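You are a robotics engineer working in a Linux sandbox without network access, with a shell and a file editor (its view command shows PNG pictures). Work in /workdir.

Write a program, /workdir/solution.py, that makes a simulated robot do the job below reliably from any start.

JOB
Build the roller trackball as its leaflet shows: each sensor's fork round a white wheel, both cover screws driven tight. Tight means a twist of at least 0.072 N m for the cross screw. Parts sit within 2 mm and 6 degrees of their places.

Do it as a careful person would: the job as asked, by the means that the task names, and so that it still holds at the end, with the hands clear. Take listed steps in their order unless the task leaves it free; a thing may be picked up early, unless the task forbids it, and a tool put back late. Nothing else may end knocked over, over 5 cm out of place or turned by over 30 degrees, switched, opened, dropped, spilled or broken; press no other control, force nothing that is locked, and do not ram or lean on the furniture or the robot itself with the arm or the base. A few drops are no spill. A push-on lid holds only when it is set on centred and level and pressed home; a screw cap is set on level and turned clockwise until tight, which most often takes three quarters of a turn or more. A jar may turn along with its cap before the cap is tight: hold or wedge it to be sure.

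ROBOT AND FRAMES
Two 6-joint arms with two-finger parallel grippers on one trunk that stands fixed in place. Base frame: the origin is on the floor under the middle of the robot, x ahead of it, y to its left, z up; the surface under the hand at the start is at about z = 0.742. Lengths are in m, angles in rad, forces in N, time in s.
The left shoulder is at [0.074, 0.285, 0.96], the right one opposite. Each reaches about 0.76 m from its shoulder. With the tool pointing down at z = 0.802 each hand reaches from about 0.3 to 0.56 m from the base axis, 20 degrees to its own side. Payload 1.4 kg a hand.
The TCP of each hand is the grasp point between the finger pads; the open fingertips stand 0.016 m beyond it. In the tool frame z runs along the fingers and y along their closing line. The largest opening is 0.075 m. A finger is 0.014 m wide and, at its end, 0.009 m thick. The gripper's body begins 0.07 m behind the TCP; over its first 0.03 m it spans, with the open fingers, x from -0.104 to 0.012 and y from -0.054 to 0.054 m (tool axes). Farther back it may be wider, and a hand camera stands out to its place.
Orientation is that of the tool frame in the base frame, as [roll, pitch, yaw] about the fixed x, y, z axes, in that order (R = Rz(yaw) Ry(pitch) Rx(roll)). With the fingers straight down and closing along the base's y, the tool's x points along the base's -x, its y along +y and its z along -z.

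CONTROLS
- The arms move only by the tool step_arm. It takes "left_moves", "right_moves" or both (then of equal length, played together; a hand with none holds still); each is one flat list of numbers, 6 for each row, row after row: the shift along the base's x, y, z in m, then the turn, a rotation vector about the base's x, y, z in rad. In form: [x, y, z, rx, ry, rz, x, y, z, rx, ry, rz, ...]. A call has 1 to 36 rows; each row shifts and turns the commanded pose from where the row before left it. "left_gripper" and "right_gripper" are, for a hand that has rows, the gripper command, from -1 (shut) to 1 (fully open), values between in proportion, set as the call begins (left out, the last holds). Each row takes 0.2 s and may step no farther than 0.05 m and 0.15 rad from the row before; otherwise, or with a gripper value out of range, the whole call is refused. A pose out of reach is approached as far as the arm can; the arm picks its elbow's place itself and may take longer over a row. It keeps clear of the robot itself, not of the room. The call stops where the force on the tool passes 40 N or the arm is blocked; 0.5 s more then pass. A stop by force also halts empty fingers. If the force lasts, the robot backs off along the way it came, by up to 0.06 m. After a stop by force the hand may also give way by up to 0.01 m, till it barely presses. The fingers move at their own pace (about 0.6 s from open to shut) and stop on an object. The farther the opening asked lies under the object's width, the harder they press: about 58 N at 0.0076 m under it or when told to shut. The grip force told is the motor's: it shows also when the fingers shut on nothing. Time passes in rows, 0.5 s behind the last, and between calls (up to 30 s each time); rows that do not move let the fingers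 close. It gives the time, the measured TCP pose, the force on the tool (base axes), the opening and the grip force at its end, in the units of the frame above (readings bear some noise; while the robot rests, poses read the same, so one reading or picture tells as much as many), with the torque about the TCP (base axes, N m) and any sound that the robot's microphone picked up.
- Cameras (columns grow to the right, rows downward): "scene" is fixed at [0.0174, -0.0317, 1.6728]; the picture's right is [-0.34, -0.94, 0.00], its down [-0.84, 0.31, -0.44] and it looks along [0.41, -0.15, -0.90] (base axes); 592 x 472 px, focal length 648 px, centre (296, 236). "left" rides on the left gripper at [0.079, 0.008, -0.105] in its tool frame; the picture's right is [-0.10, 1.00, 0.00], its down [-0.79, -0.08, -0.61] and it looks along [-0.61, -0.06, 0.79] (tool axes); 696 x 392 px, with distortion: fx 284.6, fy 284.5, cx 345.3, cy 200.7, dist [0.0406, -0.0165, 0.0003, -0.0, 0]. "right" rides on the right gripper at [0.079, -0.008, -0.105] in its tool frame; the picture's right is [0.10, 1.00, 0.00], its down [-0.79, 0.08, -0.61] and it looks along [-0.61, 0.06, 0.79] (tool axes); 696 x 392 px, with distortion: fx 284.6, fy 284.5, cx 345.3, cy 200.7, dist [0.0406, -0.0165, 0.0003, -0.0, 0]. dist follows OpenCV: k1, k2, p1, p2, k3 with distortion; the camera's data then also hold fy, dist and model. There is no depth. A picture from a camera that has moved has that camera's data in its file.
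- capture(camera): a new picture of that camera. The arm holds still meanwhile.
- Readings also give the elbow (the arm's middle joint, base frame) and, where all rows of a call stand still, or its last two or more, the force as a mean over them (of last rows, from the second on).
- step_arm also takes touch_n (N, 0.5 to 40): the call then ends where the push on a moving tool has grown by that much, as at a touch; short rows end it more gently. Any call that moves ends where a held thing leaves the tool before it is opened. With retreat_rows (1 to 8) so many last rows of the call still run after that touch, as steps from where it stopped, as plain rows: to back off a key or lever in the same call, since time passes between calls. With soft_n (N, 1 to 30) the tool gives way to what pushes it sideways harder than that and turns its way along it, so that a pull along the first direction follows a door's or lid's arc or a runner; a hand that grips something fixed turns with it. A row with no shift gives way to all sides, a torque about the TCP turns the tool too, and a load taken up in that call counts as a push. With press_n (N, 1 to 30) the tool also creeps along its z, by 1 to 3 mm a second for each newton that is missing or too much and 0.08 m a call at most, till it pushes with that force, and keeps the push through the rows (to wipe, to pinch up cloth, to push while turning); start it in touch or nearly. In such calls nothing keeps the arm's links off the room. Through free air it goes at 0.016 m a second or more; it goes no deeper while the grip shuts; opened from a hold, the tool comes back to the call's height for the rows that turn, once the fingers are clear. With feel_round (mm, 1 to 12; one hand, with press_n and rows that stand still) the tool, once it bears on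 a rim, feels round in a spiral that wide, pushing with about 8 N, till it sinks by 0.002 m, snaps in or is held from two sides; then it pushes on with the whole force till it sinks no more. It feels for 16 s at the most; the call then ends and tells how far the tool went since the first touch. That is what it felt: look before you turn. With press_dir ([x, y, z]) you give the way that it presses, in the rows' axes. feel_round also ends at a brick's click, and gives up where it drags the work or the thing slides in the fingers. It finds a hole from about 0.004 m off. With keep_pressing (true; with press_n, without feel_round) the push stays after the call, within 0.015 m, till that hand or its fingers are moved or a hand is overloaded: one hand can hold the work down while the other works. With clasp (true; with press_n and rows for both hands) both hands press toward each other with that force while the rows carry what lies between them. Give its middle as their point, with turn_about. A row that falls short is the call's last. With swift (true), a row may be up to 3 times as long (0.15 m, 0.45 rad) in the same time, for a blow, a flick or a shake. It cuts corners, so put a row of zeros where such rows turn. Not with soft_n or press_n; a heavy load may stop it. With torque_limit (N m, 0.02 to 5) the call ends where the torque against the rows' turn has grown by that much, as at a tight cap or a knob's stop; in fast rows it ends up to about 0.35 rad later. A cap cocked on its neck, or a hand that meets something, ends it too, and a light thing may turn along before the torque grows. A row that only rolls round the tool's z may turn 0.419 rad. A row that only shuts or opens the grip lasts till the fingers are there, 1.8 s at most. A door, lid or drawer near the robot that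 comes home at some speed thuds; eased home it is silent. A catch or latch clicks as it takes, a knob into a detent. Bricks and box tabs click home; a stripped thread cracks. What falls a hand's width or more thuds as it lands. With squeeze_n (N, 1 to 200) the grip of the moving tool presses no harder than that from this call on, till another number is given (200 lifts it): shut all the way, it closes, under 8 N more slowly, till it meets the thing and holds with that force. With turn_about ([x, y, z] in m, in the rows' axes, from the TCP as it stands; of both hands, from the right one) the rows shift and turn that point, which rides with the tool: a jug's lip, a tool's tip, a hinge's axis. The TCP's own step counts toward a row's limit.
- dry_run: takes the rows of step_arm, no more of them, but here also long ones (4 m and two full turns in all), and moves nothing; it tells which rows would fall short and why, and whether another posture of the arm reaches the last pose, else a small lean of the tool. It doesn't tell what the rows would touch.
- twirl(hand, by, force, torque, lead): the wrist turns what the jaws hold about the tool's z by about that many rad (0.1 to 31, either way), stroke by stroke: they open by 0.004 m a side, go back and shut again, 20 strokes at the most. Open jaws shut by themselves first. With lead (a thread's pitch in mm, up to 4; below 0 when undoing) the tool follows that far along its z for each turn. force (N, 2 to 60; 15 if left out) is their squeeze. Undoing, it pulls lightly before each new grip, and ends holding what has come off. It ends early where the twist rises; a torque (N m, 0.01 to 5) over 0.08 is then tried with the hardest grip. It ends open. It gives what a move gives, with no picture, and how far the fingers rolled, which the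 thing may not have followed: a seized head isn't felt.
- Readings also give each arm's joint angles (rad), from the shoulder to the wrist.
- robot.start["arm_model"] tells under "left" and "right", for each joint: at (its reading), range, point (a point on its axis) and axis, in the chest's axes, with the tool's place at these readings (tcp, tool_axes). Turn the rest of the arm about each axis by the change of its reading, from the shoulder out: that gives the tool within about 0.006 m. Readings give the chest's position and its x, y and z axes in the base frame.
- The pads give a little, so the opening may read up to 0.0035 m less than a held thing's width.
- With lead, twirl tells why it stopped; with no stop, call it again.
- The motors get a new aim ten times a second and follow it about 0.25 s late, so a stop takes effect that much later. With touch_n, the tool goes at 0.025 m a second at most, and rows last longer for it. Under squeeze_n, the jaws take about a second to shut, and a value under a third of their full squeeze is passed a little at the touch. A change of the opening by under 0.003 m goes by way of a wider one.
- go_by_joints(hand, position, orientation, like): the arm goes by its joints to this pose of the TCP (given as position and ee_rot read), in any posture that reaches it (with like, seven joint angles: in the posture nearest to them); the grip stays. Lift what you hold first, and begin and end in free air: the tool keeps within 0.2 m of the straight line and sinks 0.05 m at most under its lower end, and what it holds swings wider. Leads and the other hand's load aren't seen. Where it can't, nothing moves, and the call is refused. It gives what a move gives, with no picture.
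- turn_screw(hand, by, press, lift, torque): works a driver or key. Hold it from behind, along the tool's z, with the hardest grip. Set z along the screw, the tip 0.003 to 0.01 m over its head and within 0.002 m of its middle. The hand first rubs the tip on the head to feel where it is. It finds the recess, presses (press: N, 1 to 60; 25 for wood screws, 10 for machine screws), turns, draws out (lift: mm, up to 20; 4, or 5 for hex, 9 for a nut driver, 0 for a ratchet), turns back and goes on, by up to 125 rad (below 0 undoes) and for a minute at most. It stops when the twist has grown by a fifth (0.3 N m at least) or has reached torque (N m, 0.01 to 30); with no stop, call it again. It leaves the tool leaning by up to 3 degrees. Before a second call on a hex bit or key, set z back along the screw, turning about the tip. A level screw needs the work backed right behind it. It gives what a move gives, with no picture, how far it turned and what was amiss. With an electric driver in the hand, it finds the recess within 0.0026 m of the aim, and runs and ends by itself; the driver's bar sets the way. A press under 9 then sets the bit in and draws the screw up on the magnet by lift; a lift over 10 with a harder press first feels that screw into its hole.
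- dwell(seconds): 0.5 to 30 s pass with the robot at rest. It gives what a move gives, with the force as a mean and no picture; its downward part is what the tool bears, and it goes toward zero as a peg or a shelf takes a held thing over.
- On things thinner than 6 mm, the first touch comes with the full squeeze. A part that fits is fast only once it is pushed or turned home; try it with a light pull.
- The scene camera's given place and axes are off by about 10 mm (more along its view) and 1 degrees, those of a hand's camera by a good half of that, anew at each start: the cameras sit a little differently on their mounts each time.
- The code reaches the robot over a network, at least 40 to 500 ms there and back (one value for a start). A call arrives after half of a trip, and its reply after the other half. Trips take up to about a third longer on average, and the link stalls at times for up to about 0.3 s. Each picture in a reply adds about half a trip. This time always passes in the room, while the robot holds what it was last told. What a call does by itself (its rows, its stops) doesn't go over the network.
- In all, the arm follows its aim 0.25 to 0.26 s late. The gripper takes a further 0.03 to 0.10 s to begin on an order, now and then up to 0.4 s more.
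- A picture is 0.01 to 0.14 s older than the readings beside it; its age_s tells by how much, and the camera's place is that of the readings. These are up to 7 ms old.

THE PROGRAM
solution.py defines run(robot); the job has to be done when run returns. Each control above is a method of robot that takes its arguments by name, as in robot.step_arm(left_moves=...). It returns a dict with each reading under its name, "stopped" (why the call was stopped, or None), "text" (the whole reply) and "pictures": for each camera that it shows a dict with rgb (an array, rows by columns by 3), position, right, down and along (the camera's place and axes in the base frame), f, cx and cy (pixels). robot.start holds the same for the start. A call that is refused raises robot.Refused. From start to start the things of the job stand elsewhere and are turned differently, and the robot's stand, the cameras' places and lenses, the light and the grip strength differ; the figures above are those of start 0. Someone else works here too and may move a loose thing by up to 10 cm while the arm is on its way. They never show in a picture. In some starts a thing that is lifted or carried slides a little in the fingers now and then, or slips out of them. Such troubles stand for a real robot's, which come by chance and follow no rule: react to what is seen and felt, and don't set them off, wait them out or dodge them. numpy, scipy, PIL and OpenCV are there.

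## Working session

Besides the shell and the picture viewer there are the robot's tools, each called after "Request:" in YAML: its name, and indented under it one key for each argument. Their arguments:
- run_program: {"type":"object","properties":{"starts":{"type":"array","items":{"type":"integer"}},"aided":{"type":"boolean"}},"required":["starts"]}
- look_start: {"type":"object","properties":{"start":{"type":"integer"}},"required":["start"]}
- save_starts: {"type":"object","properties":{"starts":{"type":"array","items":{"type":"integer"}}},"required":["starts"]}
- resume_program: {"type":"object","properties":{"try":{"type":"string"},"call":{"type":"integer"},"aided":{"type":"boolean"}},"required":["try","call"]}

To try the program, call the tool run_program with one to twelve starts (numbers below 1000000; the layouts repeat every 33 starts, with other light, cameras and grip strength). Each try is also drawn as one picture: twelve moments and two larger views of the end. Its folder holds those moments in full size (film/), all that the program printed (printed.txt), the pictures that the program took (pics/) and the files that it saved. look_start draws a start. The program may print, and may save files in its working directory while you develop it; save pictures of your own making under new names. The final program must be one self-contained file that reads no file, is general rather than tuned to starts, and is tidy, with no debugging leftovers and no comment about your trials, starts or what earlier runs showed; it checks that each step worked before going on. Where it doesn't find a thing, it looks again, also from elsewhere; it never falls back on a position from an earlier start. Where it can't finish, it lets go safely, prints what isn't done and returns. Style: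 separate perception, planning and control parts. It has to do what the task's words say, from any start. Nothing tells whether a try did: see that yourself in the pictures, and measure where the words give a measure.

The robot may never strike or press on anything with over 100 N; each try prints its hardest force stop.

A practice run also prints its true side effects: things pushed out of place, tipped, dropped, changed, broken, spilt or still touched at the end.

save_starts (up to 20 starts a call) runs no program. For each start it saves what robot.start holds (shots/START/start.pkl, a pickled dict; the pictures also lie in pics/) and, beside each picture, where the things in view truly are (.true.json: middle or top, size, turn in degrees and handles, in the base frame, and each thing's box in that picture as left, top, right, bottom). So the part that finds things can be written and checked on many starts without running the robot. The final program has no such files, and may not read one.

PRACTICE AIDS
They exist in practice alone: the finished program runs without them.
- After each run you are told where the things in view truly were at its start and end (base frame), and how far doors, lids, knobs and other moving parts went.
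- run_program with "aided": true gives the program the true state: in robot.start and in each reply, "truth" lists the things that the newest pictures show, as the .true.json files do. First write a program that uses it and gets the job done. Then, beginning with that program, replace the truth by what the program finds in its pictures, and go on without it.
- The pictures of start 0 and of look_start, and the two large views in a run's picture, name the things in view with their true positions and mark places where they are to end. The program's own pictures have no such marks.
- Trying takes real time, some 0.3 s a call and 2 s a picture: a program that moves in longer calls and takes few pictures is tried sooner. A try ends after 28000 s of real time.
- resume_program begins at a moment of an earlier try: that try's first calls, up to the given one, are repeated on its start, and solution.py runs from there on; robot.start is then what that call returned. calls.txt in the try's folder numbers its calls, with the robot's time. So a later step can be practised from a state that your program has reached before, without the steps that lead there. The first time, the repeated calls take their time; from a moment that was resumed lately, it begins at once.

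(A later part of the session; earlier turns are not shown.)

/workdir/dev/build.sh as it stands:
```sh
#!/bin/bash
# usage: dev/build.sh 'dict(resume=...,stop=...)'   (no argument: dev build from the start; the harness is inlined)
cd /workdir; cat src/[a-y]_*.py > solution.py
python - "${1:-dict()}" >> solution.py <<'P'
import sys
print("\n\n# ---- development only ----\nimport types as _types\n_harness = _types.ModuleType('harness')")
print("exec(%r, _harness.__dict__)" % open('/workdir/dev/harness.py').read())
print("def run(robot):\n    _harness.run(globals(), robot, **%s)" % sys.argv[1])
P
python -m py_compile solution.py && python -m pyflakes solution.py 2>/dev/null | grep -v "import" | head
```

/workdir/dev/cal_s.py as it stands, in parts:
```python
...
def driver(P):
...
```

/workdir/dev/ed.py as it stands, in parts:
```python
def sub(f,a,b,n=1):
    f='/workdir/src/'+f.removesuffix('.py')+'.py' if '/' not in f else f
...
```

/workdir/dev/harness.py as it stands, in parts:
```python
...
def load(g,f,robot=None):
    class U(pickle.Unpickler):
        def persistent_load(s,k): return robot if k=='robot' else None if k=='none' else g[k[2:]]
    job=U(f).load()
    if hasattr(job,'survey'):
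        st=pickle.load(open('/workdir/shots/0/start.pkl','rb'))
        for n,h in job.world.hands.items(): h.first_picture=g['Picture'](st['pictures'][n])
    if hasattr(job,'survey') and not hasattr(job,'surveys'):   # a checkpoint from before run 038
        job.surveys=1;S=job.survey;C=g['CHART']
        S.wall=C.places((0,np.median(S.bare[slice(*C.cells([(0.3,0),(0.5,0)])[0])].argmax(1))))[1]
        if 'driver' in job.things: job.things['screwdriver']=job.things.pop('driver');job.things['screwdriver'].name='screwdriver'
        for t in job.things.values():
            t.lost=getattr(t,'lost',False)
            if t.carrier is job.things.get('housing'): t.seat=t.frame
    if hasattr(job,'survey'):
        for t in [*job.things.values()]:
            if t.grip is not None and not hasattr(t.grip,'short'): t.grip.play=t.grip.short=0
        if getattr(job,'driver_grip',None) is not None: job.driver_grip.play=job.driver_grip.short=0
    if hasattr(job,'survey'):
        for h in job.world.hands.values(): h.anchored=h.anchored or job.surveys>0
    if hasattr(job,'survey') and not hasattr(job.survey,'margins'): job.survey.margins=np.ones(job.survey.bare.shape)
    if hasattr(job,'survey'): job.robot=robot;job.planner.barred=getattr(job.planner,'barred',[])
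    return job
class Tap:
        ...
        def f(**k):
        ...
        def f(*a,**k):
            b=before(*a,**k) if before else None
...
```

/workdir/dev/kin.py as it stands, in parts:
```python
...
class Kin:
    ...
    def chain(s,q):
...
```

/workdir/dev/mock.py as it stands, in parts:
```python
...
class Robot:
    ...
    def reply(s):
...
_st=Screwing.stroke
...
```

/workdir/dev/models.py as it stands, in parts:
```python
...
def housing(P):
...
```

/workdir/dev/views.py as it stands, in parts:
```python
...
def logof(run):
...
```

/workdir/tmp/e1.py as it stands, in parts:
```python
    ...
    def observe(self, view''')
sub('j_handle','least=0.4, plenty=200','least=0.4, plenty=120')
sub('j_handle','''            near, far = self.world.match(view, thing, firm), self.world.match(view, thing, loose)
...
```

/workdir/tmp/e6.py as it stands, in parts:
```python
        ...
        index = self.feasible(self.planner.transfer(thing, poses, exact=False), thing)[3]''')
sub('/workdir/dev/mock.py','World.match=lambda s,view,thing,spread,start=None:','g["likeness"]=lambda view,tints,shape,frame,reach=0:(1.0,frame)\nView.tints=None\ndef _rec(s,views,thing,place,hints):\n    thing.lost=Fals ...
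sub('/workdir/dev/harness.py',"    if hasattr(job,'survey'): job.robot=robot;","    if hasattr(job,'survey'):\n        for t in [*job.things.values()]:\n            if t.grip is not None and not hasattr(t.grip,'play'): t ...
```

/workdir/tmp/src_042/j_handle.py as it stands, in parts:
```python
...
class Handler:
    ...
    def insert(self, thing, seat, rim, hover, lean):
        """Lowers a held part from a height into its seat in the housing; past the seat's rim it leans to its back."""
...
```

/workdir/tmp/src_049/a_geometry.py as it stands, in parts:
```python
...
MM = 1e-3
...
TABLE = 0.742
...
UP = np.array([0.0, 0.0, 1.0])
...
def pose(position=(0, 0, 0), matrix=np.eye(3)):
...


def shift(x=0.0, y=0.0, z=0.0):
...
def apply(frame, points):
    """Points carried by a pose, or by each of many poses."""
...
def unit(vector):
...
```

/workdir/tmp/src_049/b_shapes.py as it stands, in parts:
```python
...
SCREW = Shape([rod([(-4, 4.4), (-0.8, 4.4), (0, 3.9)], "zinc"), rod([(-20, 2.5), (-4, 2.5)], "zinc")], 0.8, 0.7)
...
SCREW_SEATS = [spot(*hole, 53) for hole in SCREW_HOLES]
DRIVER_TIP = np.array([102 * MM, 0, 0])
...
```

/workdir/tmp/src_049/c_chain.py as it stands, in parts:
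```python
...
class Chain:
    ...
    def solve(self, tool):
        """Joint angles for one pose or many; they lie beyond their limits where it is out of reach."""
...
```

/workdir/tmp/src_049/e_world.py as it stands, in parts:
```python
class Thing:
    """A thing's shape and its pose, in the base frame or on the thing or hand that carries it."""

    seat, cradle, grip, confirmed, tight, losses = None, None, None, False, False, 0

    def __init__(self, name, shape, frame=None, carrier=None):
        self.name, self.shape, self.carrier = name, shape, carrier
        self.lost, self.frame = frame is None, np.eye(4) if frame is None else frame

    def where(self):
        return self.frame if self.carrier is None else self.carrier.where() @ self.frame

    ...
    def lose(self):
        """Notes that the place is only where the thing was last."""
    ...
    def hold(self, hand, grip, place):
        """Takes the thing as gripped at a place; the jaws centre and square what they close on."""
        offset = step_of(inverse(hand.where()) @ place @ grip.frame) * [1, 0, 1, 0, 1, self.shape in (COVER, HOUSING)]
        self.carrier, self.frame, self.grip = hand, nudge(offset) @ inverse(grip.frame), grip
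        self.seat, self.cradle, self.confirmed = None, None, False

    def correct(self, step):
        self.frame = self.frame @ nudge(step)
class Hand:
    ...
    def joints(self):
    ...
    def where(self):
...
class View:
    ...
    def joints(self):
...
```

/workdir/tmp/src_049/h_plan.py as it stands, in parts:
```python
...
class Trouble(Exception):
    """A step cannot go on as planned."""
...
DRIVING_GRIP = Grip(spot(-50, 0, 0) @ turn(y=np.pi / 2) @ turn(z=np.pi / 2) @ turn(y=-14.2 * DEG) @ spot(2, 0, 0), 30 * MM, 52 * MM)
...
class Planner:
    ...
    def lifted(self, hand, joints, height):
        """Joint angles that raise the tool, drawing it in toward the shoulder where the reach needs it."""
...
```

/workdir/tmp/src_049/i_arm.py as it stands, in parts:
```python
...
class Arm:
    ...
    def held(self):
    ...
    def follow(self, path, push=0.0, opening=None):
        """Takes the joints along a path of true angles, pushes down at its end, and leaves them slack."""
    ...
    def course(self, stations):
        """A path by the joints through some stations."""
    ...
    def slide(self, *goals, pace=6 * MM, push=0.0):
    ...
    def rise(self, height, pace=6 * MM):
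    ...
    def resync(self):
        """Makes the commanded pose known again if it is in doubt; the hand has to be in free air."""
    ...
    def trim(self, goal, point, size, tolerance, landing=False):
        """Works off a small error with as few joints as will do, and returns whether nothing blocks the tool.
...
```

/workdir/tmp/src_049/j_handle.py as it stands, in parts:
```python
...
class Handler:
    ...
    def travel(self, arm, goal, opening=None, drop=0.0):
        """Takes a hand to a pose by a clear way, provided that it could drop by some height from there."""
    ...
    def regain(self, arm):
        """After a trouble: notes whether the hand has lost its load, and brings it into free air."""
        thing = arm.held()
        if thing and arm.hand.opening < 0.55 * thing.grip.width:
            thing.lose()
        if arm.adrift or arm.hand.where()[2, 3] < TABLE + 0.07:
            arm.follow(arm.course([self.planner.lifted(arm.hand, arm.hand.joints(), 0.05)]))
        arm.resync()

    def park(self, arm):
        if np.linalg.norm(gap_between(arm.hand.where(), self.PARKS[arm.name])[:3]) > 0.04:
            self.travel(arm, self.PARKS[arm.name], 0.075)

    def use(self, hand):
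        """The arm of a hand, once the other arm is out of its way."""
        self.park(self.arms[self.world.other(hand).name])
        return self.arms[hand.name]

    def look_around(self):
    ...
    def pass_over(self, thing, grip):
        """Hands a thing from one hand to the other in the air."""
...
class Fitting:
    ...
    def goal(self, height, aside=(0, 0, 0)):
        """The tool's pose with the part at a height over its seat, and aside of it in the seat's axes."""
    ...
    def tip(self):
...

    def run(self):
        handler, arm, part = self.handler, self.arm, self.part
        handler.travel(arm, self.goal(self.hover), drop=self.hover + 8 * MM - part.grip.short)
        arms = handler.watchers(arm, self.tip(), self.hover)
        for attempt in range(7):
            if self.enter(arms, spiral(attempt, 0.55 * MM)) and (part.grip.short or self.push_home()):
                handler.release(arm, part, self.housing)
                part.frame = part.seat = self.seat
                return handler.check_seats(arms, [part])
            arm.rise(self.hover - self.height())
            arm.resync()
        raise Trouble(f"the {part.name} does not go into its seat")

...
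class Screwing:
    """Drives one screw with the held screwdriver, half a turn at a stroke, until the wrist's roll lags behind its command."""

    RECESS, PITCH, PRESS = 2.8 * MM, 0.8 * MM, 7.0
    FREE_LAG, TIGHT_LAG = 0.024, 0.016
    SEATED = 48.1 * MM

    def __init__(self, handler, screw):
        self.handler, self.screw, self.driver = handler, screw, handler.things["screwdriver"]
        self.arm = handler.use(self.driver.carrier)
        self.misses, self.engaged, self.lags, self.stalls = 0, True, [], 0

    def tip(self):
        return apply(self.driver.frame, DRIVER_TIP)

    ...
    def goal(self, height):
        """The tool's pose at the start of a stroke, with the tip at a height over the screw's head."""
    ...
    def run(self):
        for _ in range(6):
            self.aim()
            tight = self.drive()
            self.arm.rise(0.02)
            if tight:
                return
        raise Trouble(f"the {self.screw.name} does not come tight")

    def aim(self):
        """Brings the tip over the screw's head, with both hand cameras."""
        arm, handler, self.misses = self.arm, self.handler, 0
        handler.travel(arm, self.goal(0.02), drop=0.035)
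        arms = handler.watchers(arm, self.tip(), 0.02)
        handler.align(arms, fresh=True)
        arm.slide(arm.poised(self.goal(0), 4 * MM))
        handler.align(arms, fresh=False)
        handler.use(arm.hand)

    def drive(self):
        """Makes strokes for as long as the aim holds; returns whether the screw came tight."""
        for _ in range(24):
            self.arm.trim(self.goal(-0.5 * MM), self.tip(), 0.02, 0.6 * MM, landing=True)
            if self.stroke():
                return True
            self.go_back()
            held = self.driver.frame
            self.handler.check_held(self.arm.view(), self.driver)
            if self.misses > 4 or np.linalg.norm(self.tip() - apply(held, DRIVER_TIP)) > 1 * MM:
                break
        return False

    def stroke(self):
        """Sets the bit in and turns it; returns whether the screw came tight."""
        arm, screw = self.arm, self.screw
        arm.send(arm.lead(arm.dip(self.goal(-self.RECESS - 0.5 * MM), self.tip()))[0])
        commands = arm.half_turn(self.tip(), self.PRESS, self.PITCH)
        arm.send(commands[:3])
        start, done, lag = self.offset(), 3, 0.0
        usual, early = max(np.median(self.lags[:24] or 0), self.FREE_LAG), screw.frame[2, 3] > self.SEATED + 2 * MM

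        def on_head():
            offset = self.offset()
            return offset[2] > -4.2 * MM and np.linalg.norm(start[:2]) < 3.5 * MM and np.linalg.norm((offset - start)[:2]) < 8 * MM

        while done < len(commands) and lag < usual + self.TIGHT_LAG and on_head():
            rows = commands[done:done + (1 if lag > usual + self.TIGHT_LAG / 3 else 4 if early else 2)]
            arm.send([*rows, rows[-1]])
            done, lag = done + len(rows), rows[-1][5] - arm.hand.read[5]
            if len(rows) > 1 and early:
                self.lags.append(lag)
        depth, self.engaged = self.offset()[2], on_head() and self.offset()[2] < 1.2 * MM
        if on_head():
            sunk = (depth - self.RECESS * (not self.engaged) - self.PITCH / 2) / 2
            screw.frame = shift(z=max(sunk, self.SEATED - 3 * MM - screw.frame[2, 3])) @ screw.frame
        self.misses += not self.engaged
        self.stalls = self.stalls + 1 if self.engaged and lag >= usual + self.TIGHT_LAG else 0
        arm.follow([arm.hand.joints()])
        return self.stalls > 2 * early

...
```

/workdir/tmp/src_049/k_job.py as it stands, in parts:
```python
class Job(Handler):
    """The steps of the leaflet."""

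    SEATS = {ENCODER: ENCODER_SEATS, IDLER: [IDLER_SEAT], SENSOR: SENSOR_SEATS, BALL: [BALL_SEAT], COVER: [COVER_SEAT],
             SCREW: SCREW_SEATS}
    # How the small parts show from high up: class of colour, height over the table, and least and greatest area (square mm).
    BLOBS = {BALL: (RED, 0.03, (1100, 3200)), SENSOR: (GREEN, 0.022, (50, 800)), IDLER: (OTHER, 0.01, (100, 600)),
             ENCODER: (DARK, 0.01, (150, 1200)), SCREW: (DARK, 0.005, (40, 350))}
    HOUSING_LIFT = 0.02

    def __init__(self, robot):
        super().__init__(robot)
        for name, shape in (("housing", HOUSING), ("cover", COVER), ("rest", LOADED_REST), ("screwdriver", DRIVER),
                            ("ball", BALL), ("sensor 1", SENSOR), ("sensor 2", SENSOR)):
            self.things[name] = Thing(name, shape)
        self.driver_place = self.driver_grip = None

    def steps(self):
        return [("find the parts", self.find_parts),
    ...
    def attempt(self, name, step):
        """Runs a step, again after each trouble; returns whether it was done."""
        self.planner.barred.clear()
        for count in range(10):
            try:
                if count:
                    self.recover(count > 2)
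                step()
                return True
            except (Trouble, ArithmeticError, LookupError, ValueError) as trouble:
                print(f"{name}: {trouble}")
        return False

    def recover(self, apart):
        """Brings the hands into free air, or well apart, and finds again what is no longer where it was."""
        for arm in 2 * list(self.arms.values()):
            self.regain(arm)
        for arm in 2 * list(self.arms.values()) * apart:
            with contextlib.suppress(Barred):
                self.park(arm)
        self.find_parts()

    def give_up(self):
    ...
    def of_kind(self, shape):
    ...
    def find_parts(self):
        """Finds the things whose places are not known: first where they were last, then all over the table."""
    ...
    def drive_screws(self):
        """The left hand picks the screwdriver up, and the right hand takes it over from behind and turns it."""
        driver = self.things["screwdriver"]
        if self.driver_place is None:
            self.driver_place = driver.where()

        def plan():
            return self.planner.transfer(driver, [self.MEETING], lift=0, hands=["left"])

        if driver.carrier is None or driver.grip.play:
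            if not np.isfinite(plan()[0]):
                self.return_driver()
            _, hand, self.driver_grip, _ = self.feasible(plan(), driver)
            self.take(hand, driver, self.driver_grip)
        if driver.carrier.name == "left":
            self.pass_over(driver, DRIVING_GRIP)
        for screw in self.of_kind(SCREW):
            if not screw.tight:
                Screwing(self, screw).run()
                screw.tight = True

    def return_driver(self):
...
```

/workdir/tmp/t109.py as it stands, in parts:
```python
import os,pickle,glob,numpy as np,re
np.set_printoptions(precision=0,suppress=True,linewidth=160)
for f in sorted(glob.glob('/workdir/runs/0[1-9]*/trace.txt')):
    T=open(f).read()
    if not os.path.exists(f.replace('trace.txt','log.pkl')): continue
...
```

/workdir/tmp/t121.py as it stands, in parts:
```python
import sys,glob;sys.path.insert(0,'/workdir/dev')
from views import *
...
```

```bash
cd /workdir; grep -n "def note" -A8 src/e_world.py; grep -n "\.tight\|class Barred\|class Trouble" src/*.py; cat dev/ed.py | head -20
python - <<'P'
import sys;sys.path.insert(0,'/workdir/dev')
from ed import *
sub('e_world',"seat, cradle, grip, confirmed, tight, losses = None, None, None, False, False, 0","seat, cradle, grip, width, confirmed, losses = None, None, None, 0.0, False, 0")
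sub('e_world',"""        self.seat, self.cradle, self.confirmed = None, None, False

    def correct""","""        self.seat, self.cradle, self.confirmed, self.width = None, None, False, hand.opening

    def has_slid(self):
        \"\"\"Whether the thing has moved so far in the jaws that they have closed further.\"\"\"
        return self.carrier.opening < self.width - 1.3 * MM

    def correct""")
sub('j_handle',"""        thing = arm.held()
        if thing and arm.hand.opening < 0.55 * thing.grip.width:
            thing.lose()
        if arm.adrift or arm.hand.where()[2, 3] < TABLE + 0.07:
            arm.follow(arm.course([self.planner.lifted(arm.hand, arm.hand.joints(), 0.05)]))
        arm.resync()
""","""        thing = arm.held()
        if thing and arm.hand.opening < 0.55 * thing.grip.width:
            thing.lose()
        if arm.adrift or arm.hand.where()[2, 3] < TABLE + 0.07:
            clear = arm.chain.solve(shift(z=0.012) @ arm.hand.where())
            arm.follow(arm.course([clear, self.planner.lifted(arm.hand, clear, 0.04)]))
        arm.resync()

    def give_way(self, arm):
        \"\"\"Moves a hand that is well above the table a little away from the other arm.\"\"\"
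        own, other = (apply(hand.where(), hand.chain.wrist) for hand in (arm.hand, self.world.other(arm.hand)))
        away, aside = unit((own - other) * [1, 1, 0]), unit(arm.chain.base * [0, 1, 0])
        for way in (away, aside, away + aside) if arm.hand.where()[2, 3] > TABLE + 0.09 and not arm.held() else ():
            with contextlib.suppress(Trouble):
                return arm.slide(pose(0.03 * (unit(way) + 0.2 * UP)) @ arm.hand.where())
""")
sub('k_job',"""        for arm in 2 * list(self.arms.values()):
            self.regain(arm)
        for arm in 2 * list(self.arms.values()) * apart:
            with contextlib.suppress(Barred):
                self.park(arm)
        self.find_parts()
""","""        arms = list(self.arms.values())
        for arm in 2 * arms:
            try:
                self.regain(arm)
            except Trouble:
                self.give_way(arm)
                apart = True
        for arm in 2 * arms * apart:
            with contextlib.suppress(Trouble):
                self.park(arm)
        for arm in arms:
            self.regain(arm)
        self.find_parts()
""")
sub('k_job',"""        self.planner.barred.clear()
        for count in range(10):
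            try:
""","""        self.planner.barred.clear()
        begun = self.world.time()
        for count in itertools.takewhile(lambda _: self.world.time() < begun + self.PATIENCE, range(10)):
            try:
""")
sub('k_job',"    HOUSING_LIFT = 0.02\n","    HOUSING_LIFT = 0.02\n    PATIENCE = 1900  # seconds after which a step is not begun again\n")
sub('k_job',"        self.driver_place = self.driver_grip = None\n","        self.driver_place = self.driver_grip = None\n        self.screwings = []\n")
sub('k_job',"""            self.driver_place = driver.where()
""","""            self.driver_place = driver.where()
            self.screwings = [Screwing(self, screw) for screw in self.of_kind(SCREW)]
""")
sub('k_job',"""        if driver.carrier.name == "left":
            self.pass_over(driver, DRIVING_GRIP)
        for screw in self.of_kind(SCREW):
            if not screw.tight:
                Screwing(self, screw).run()
                screw.tight = True
""","""        for screwing in [screwing for screwing in self.screwings if not screwing.tight]:
            if driver.carrier.name == "right" and driver.has_slid():
                self.pass_over(driver, self.driver_grip)
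            if driver.carrier.name == "left":
                self.pass_over(driver, DRIVING_GRIP)
            screwing.run()
""")
sub('j_handle',"""        self.arm = handler.use(self.driver.carrier)
        self.misses, self.engaged, self.lags, self.stalls = 0, True, [], 0
""","""        self.arm, self.tight, self.engaged = handler.arms["right"], False, True
        self.strokes, self.misses, self.stalls, self.lags = 0, 0, 0, []
""")
sub('j_handle',"""        for _ in range(6):
            self.aim()
            tight = self.drive()
            self.arm.rise(0.02)
            if tight:
                return
        raise""","""        for _ in range(5):
            self.aim()
            self.drive()
            self.arm.rise(0.02)
            if self.tight:
                return
            if self.driver.has_slid():
                raise Trouble("the screwdriver has slid in the jaws")
        raise""")
sub('j_handle',"""        arm, handler, self.misses = self.arm, self.handler, 0
        handler.travel(arm, self.goal(0.02), drop=0.035)
""","""        arm, handler, self.misses = self.handler.use(self.arm.hand), self.handler, 0
        self.move_head(0.0, max(self.STANDING - self.strokes * self.PITCH / 2, self.SEATED) - 0.7 * MM)
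        handler.travel(arm, self.goal(0.02), drop=0.035)
""")
sub('j_handle',"    SEATED = 48.1 * MM\n","    STANDING, SEATED = 53 * MM, 48.1 * MM\n")
sub('j_handle',"""    def run(self):
        for _ in range(5):""","""    def move_head(self, change, lowest):
        \"\"\"Changes the believed height of the screw's head, to no less than some height in the housing.\"\"\"
        self.screw.frame = shift(z=max(change, lowest - self.screw.frame[2, 3])) @ self.screw.frame

    def run(self):
        for _ in range(5):""")
sub('j_handle',"""        \"\"\"Makes strokes for as long as the aim holds; returns whether the screw came tight.\"\"\"
        for _ in range(24):
            self.arm.trim(self.goal(-0.5 * MM), self.tip(), 0.02, 0.6 * MM, landing=True)
            if self.stroke():
                return True
""","""        \"\"\"Makes strokes until the screw is tight, for as long as the aim and the grip hold.\"\"\"
        for _ in range(18):
            self.arm.trim(self.goal(-0.5 * MM), self.tip(), 0.02, 0.6 * MM, landing=True)
            self.tight = self.stroke()
            if self.tight:
                return
""")
sub('j_handle',"""            if self.misses > 4 or np.linalg.norm(self.tip() - apply(held, DRIVER_TIP)) > 1 * MM:
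                break
        return False
""","""            if self.misses > 4 or np.linalg.norm(self.tip() - apply(held, DRIVER_TIP)) > 1 * MM or self.driver.has_slid():
                return
""")
sub('j_handle',"""            sunk = (depth - self.RECESS * (not self.engaged) - self.PITCH / 2) / 2
            screw.frame = shift(z=max(sunk, self.SEATED - 3 * MM - screw.frame[2, 3])) @ screw.frame
""","""            self.strokes += 1
            self.move_head((depth - self.PITCH / 2 if self.engaged else max(depth - self.RECESS, 0)) / 2, self.SEATED - 3 * MM)
""")
P
grep -n "SCREW_SEATS" src/b_shapes.py; grep -n "class World" -A30 src/e_world.py
```

```text
59:    def note(self, reply):
60-        tool = pose(reply[self.name + "_position"], Rotation.from_euler("xyz", reply[self.name + "_ee_rot"]).as_matrix())
61-        self.read, self.opening = self.chain.solve(tool), reply[self.name + "_width"]
62-
63-    def true_of(self, read):
64-        return read + self.errors[:6] + self.errors[6:12] * (read - self.USUAL) + self.errors[12:]
65-
66-    def read_of(self, joints):
67-        return (joints - self.errors[:6] - self.errors[12:] + self.errors[6:12] * self.USUAL) / (1 + self.errors[6:12])
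src/h_plan.py:5:class Trouble(Exception):
src/h_plan.py:9:class Barred(Trouble):
src/k_job.py:223:            if not screw.tight:
src/k_job.py:225:                screw.tight = True
def sub(f,a,b,n=1):
    f='/workdir/src/'+f.removesuffix('.py')+'.py' if '/' not in f else f
    s=open(f).read();assert s.count(a)==n,(f,a,s.count(a));open(f,'w').write(s.replace(a,b))
def between(f,a,b,new):
    f='/workdir/src/'+f.removesuffix('.py')+'.py' if '/' not in f else f
    s=open(f).read();i=s.index(a);j=s.index(b,i) if b else len(s);open(f,'w').write(s[:i]+new+s[j:])
def app(f,new): open('/workdir/src/'+f if '/' not in f else f,'a').write(new)
124:SCREW_SEATS = [spot(*hole, 53) for hole in SCREW_HOLES]
134:class World:
135-    """What the program believes: a Kalman filter over the arms' errors and the things on the table and in the hands."""
136-
137-    LYING = np.array([0, 0, 0.2 * MM, 0.1 * DEG, 0.1 * DEG, 0])
138-    LEANING = np.array([0, 0, 5 * MM, 6 * DEG, 6 * DEG, 0])
139-
140-    def __init__(self, start):
141-        self.hands = {name: Hand(name, start) for name in HANDS}
142-        self.things = {}
143-        self.slots = {}
144-        self.covariance = np.zeros((0, 0))
145-        for hand in self.hands.values():
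146-            self.enrol(hand, np.r_[Hand.LASTING, Hand.GROWING, Hand.PASSING])
147-
148-    def enrol(self, owner, spread):
149-        """Starts afresh the filter's estimate of a hand or a thing, from deviations or a covariance."""
150-        if owner not in self.slots:
151-            self.slots[owner] = np.arange(len(spread)) + len(self.covariance)
152-            self.covariance = np.pad(self.covariance, (0, len(spread)))
153-        slot = self.slots[owner]
154-        self.covariance[slot], self.covariance[:, slot] = 0, 0
155-        self.covariance[np.ix_(slot, slot)] = spread if np.ndim(spread) == 2 else np.diag(np.square(spread))
156-
157-    def present(self):
158-        """The things whose places are known."""
159-        return [thing for thing in self.things.values() if not thing.lost and not thing.root().lost]
160-
161-    def floor_for(self, thing, place):
162-        """About how high the table, or what lies on it, would bear a thing at a place."""
163-        eye, across = np.r_[place[:2], TABLE + 1], np.linspace(-0.4, 0.4, 5) * np.ptp(thing.shape.corners, axis=0).max()
164-        rays = unit(np.array([(x, y, -1) for x in across for y in across]))
```

```bash
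cd /workdir; python - <<'P'
import sys;sys.path.insert(0,'/workdir/dev')
from ed import *
sub('e_world',"""        self.read, self.opening = self.chain.solve(tool), reply[self.name + "_width"]
""","""        self.read, self.opening, self.time = self.chain.solve(tool), reply[self.name + "_width"], reply["time"]
""")
sub('e_world',"""    def present(self):
""","""    def time(self):
        return max(hand.time for hand in self.hands.values())

    def present(self):
""")
sub('j_handle',"    STANDING, SEATED = 53 * MM, 48.1 * MM\n","    STANDING, SEATED = SCREW_SEATS[0][2, 3], 48.1 * MM\n")
sub('/workdir/dev/harness.py',"    if hasattr(job,'survey'): job.robot=robot;","    for h in job.world.hands.values() if hasattr(job,'survey') else (): h.time=getattr(h,'time',0)\n    if hasattr(job,'survey'): job.robot=robot;")
P
cat > tmp/t122.py <<'P'
import sys,glob;sys.path.insert(0,'/workdir/dev')
from views import *
for d in sorted(glob.glob('/workdir/runs/04[89]_*')):
    run=d.split('/')[-1];f=glob.glob(d+'/ck_8_*')
    if not f: continue
    c0=int(f[0].split('_')[-1][:-4]);L=[x for x in logof(run) if x[0]>c0 and x[1]=='step_arm']
    k=next(i for i,x in enumerate(L) if x[2].get('right_gripper')==-1)
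    w=np.array([x[3]['right_width'] for x in L[k:]])*1e3;end=next((i for i in range(3,len(w)) if w[i]>35),len(w))
    print(run,w[:4].round(1),'min %.1f max %.1f'%(w[3:end].min(),w[3:end].max()),'time' in L[0][3])
P
python tmp/t122.py; cat dev/mock.py | head -60
```

```text
048_start202 [28.8 28.8 28.8 28.8] min 28.5 max 28.8 True
048_start206 [28.7 28.7 28.7 28.7] min 28.6 max 28.7 True
048_start207 [28.4 28.4 28.4 28.4] min 28.4 max 28.4 True
048_start209 [28.7 28.7 28.7 28.7] min 26.7 max 28.7 True
048_start214 [28.8 28.8 28.8 28.8] min 28.8 max 28.9 True
048_start215 [28.6 28.6 28.6 28.6] min 28.6 max 28.6 True
048_start219 [28.8 28.8 28.8 28.8] min 28.8 max 28.8 True
048_start220 [29.2 29.2 29.2 28.8] min 28.6 max 28.8 True
048_start222 [29. 29. 29. 29.] min 28.6 max 29.0 True
049_start231 [28.8 28.8 28.8 28.8] min 28.7 max 28.8 True
049_start232 [28.5 28.5 28.5 28.5] min 28.4 max 28.5 True
049_start233 [28.6 28.6 28.6 28.6] min 28.5 max 28.6 True
049_start234 [28.8 28.8 28.8 28.8] min 28.7 max 28.8 True
049_start236 [28.9 28.9 28.9 28.8] min 28.8 max 28.8 True
049_start237 [28.9 28.9 28.9 28.9] min 22.5 max 28.9 True
049_start238 [28.7 28.7 28.7 28.7] min 28.7 max 28.7 True
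049_start241 [28.5 28.5 28.5 28.5] min 28.5 max 28.6 True
049_start243 [28.6 28.6 28.6 28.6] min 28.6 max 28.9 True
049_start256 [28.9 28.9 28.9 28.9] min 28.6 max 28.9 True
049_start260 [28.5 28.5 28.5 28.5] min 28.4 max 28.5 True
"""Runs the job offline on perfect perception and no contact: catches code errors and planning dead ends.
usage: mock.py [first_step:last_step] 5 7 036_start3 ...   (a number = layout from the truth, a run = its surveyed beliefs)"""
import sys;sys.path.insert(0,'/workdir/dev')
import lib,harness,layout as LY,time,traceback
from lib import *
g=vars(lib)
class Robot:
    class Refused(Exception): pass
    def __init__(s,start): s.start=start;s.calls=0;s.rows=0;s.stand=1
    def bind(s,job): s.job=job;s.cmd={n:a.command for n,a in job.arms.items()};s.read={n:a.hand.read for n,a in job.arms.items()};s.w={n:a.hand.opening for n,a in job.arms.items()}
    def reply(s):
        r=dict(stopped=None);s.calls+=1
        for n,a in s.job.arms.items():
            T=a.chain.tool_at(s.read[n]);r[n+'_position']=T[:3,3];r[n+'_ee_rot']=Rotation.from_matrix(T[:3,:3]).as_euler('xyz');r[n+'_width']=s.w[n]
        return r
    def step_arm(s,**k):
        for n,a in s.job.arms.items():
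            for row in np.reshape(k.get(n+'_moves',[]),(-1,6)):
                assert np.linalg.norm(row[:3])<=.05 and np.linalg.norm(row[3:])<=.15;s.rows+=1
                s.cmd[n]=moved_by(s.cmd[n],row);q=a.chain.solve(s.cmd[n]);c,b=np.array([Arm.CENTRES,Arm.BANDS])+a.loaded(q[None])[0];q=q-c-a.bearing(q[None])[0]
                s.read[n]=np.clip(s.read[n],q-b,q+b)
                P=apply(s.cmd[n],hand_skin(n,round(s.w[n]/MM)));s.stand=min(getattr(s,'stand',1),np.maximum(P[:,0]-.17,P[:,2]-.862).min())
            if n+'_gripper' in k: s.w[n]=.0375*(k[n+'_gripper']+1)
        return s.reply()
    def dry_run(s,**k): s.calls+=1;return dict(text='every row is in reach')
    def go_by_joints(s,**k): return s.reply()
def grasp(s,grip): s.robot.w[s.name]=grip.width-MM;s.set_jaws(None);return True
Arm.grasp=grasp
Arm.view=lambda s:View(s.hand,s.hand.first_picture)
Arm.pressing=lambda s,force,joints,point=None:np.zeros_like(joints)
g["likeness"]=lambda view,tints,shape,frame,reach=0:(1.0,frame)
View.tints=None
def _rec(s,views,thing,place,hints):
    thing.lost=False;s.world.set_down(thing);return False
Survey.recognise=_rec;Survey.find_holes=lambda *a:0
World.match=lambda s,view,thing,spread,start=None,reach=3:Fit(inverse(view.camera())@thing.where(),np.diag(1/np.square([3e-4]*3+[5e-3]*3)),.8,300)
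_st=Screwing.stroke
Screwing.stroke=lambda s:(_st(s),setattr(s,'n',getattr(s,'n',0)+1),s.n>1)[2]
def make(a):
    if '_' in a:
        R=Robot(None);job=harness.load(g,open(glob.glob(f'/workdir/runs/{a}/ck_1_*.pkl')[0],'rb'),R)
    else:
        R=Robot(shot(int(a)));job=Job(R);W,S,P=LY.layout(int(a));job.things.clear();job.things.update(W.things);job.survey.heights,job.survey.bare,job.survey.wall=S.heights,S.bare,S.wall
        for t in W.things.values():
            if t.carrier is None: job.world.set_down(t)
    R.bind(job);return job,R
if __name__=='__main__':
    A=sys.argv[1:];lo,hi=map(int,A.pop(0).split(':')) if ':' in A[0] else (1,99)
    for a in A:
        job,R=make(a);t0=time.time();notes=[];g['print']=lambda *x:notes.append(' '.join(x)[:90])
        ot,ow=job.take,job.watchers;seq=[]
        job.take=lambda h,t,*x:(seq.append(h.name[0]+':'+t.name[:3]) if t.carrier is not h else 0,ot(h,t,*x))[1]
        job.watchers=lambda *x:(lambda r:(seq.append('SOLO') if len(r)<2 else 0,r)[1])(ow(*x))
        try:
            for i,(n,step) in enumerate(job.steps()):
                if lo<=i<=hi and not job.attempt(n,step): notes.append('GAVE UP');break
        except Exception: notes.append(traceback.format_exc()[-700:])
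        H=job.things['housing'].where()
        print(a,f'({H[0,3]:.2f},{H[1,3]:.2f},{yaw_of(H)/DEG:.0f}) calls {R.calls} rows {R.rows} stand {R.stand/MM:.0f} cpu {time.time()-t0:.0f}',' '.join(seq),*dict.fromkeys(notes),sep=' | ',flush=True)
```

```bash
cd /workdir; python - <<'P'
import sys;sys.path.insert(0,'/workdir/dev')
from ed import *
sub('/workdir/dev/mock.py',"r=dict(stopped=None);s.calls+=1","r=dict(stopped=None,time=s.rows*.2);s.calls+=1")
sub('/workdir/dev/mock.py',"def make(a):","""import os
if os.environ.get('SLID'):
    Screwing.stroke=lambda s:(_st(s),setattr(s,'n',getattr(s,'n',0)+1),s.n==1 and s.arm.robot.w.update(right=.026),s.n>2)[3]
def make(a):""")
P
dev/build.sh; (SLID=1 timeout 500 python dev/mock.py 049_start237 &  timeout 500 python dev/mock.py 049_start254; wait); ls runs/049_start254/*.pkl; tail -3 runs/049_start254/calls.txt; grep -n "^!!" runs/049_start254/trace.txt | cut -c1-40 | tail -2
```

```text
049_start254 | (0.33,-0.04,20) calls 260 rows 2504 stand -6 cpu 49 | r:hou l:enc r:enc r:idl r:sen l:sen r:bal r:cov r:scr r:scr l:scr
049_start237 | (0.35,-0.06,-7) calls 352 rows 3306 stand 9 cpu 54 | r:hou l:enc l:enc l:idl r:sen r:sen r:sen r:bal r:cov r:scr r:scr l:scr | drive the screws tight: the screwdriver has slid in the jaws
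runs/049_start254/ck_0_0.pkl
runs/049_start254/ck_1_44.pkl
runs/049_start254/ck_2_63.pkl
runs/049_start254/ck_3_128.pkl
runs/049_start254/ck_4_158.pkl
runs/049_start254/ck_5_220.pkl
runs/049_start254/ck_6_257.pkl
runs/049_start254/ck_7_308.pkl
runs/049_start254/end.pkl
runs/049_start254/fits.pkl
runs/049_start254/log.pkl
runs/049_start254/stuck.pkl
325 750.5 s step_arm
326 750.9 s dry_run
327 756.1 s step_arm
474:!! #318 put the screws in: left hand
477:!! #319 put the screws in: left hand
```

```bash
cd /workdir; dev/build.sh 'dict(resume="/workdir/runs/049_start254/ck_7_308.pkl",stop=8)'
```

```text
(no output)
```

Request:
resume_program:
  try: "049_start254"
  call: 308

```text
start 254: the program ran to its end; ended at 926 s after 92 calls; force stops 0; side effects: none; picture: runs/050_start254/film.png
truly, at the start (base frame, m): trackball housing middle [0.317, -0.024, 0.762], turned -43.0 degrees; encoder roller middle [0.511, 0.067, 0.76], turned -82.0 degrees; encoder roller middle [0.518, 0.017, 0.76], turned -82.0 degrees; brass idler roller middle [0.519, -0.035, 0.76], turned -82.0 degrees; optical fork sensor middle [0.434, 0.045, 0.756], turned -159.0 degrees; optical fork sensor middle [0.424, -0.02, 0.756], turned -161.0 degrees; red ball middle [0.563, -0.098, 0.775], turned 98.0 degrees; trackball cover middle [0.335, -0.201, 0.757], turned 92.0 degrees; cross screw middle [0.497, -0.084, 0.758], turned 98.0 degrees; cross screw middle [0.503, -0.126, 0.758], turned 98.0 degrees; blue screwdriver middle [0.334, 0.103, 0.757], turned 5.0 degrees; blue plug middle [0.348, 0.231, 0.748], turned -90.0 degrees; red plug middle [0.303, 0.231, 0.748], turned -90.0 degrees; yellow plug middle [0.393, 0.231, 0.748], turned -90.0 degrees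; green plug middle [0.258, 0.231, 0.748], turned -90.0 degrees; white trackball middle [0.341, -0.321, 0.76], turned 61.0 degrees
truly, at the end (base frame, m): trackball housing middle [0.329, -0.055, 0.762], turned 17.0 degrees; red ball middle [0.329, -0.054, 0.78], turned 71.0 degrees; trackball cover middle [0.329, -0.054, 0.779], turned -163.0 degrees; cross screw middle [0.38, -0.082, 0.785], turned -146.0 degrees; cross screw middle [0.278, -0.027, 0.785], turned -132.0 degrees; blue screwdriver middle [0.334, 0.103, 0.757], turned 5.0 degrees; roller rest middle [0.53, -0.024, 0.751], turned -82.0 degrees; green plug middle [0.258, 0.231, 0.748], turned -90.0 degrees; yellow plug middle [0.393, 0.231, 0.748], turned -90.0 degrees; trackball leaflet middle [0.739, -0.066, 0.875], turned -87.0 degrees
#310 put the screws in: left hand out of reach, approached as far as the arm can: row 4 (row 4: the arm would meet the other arm; short
reached the end: 400 calls, 24 pictures, t 924, real 306
```

```bash
cd /workdir; cp -r src tmp/src_051; cat src/[a-y]_*.py > solution.py; python -m pyflakes solution.py; python -c "import solution"; head -30 solution.py; grep -n -i -E "#.*(start [0-9]|trial|run [0-9]|earlier|debug|todo)|open\(|pickle|imwrite" solution.py | head
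```

```text
"""Builds the roller trackball.

The file has four parts: geometry (frames and the shapes of the things), perception
(fitting those shapes to the hand cameras' pictures), planning (grasps, reach, clearance)
and control (moving the soft arms, and the steps of the job).
Poses are 4 x 4 matrices in metres; shapes are written down in millimetres.
"""
import contextlib
import functools
import itertools

import cv2
import numpy as np
from scipy.optimize import least_squares
from scipy.spatial import ConvexHull, cKDTree
from scipy.spatial.transform import Rotation

MM = 1e-3
DEG = np.pi / 180
TABLE = 0.742
HANDS = ("left", "right")
UP = np.array([0.0, 0.0, 1.0])


# ======================================================================================
# Geometry
# ======================================================================================

def skew(v):
    return np.array([[0, -v[2], v[1]], [v[2], 0, -v[0]], [-v[1], v[0], 0]])
743:    def open(self):
python3.13: No module named pyflakes
```

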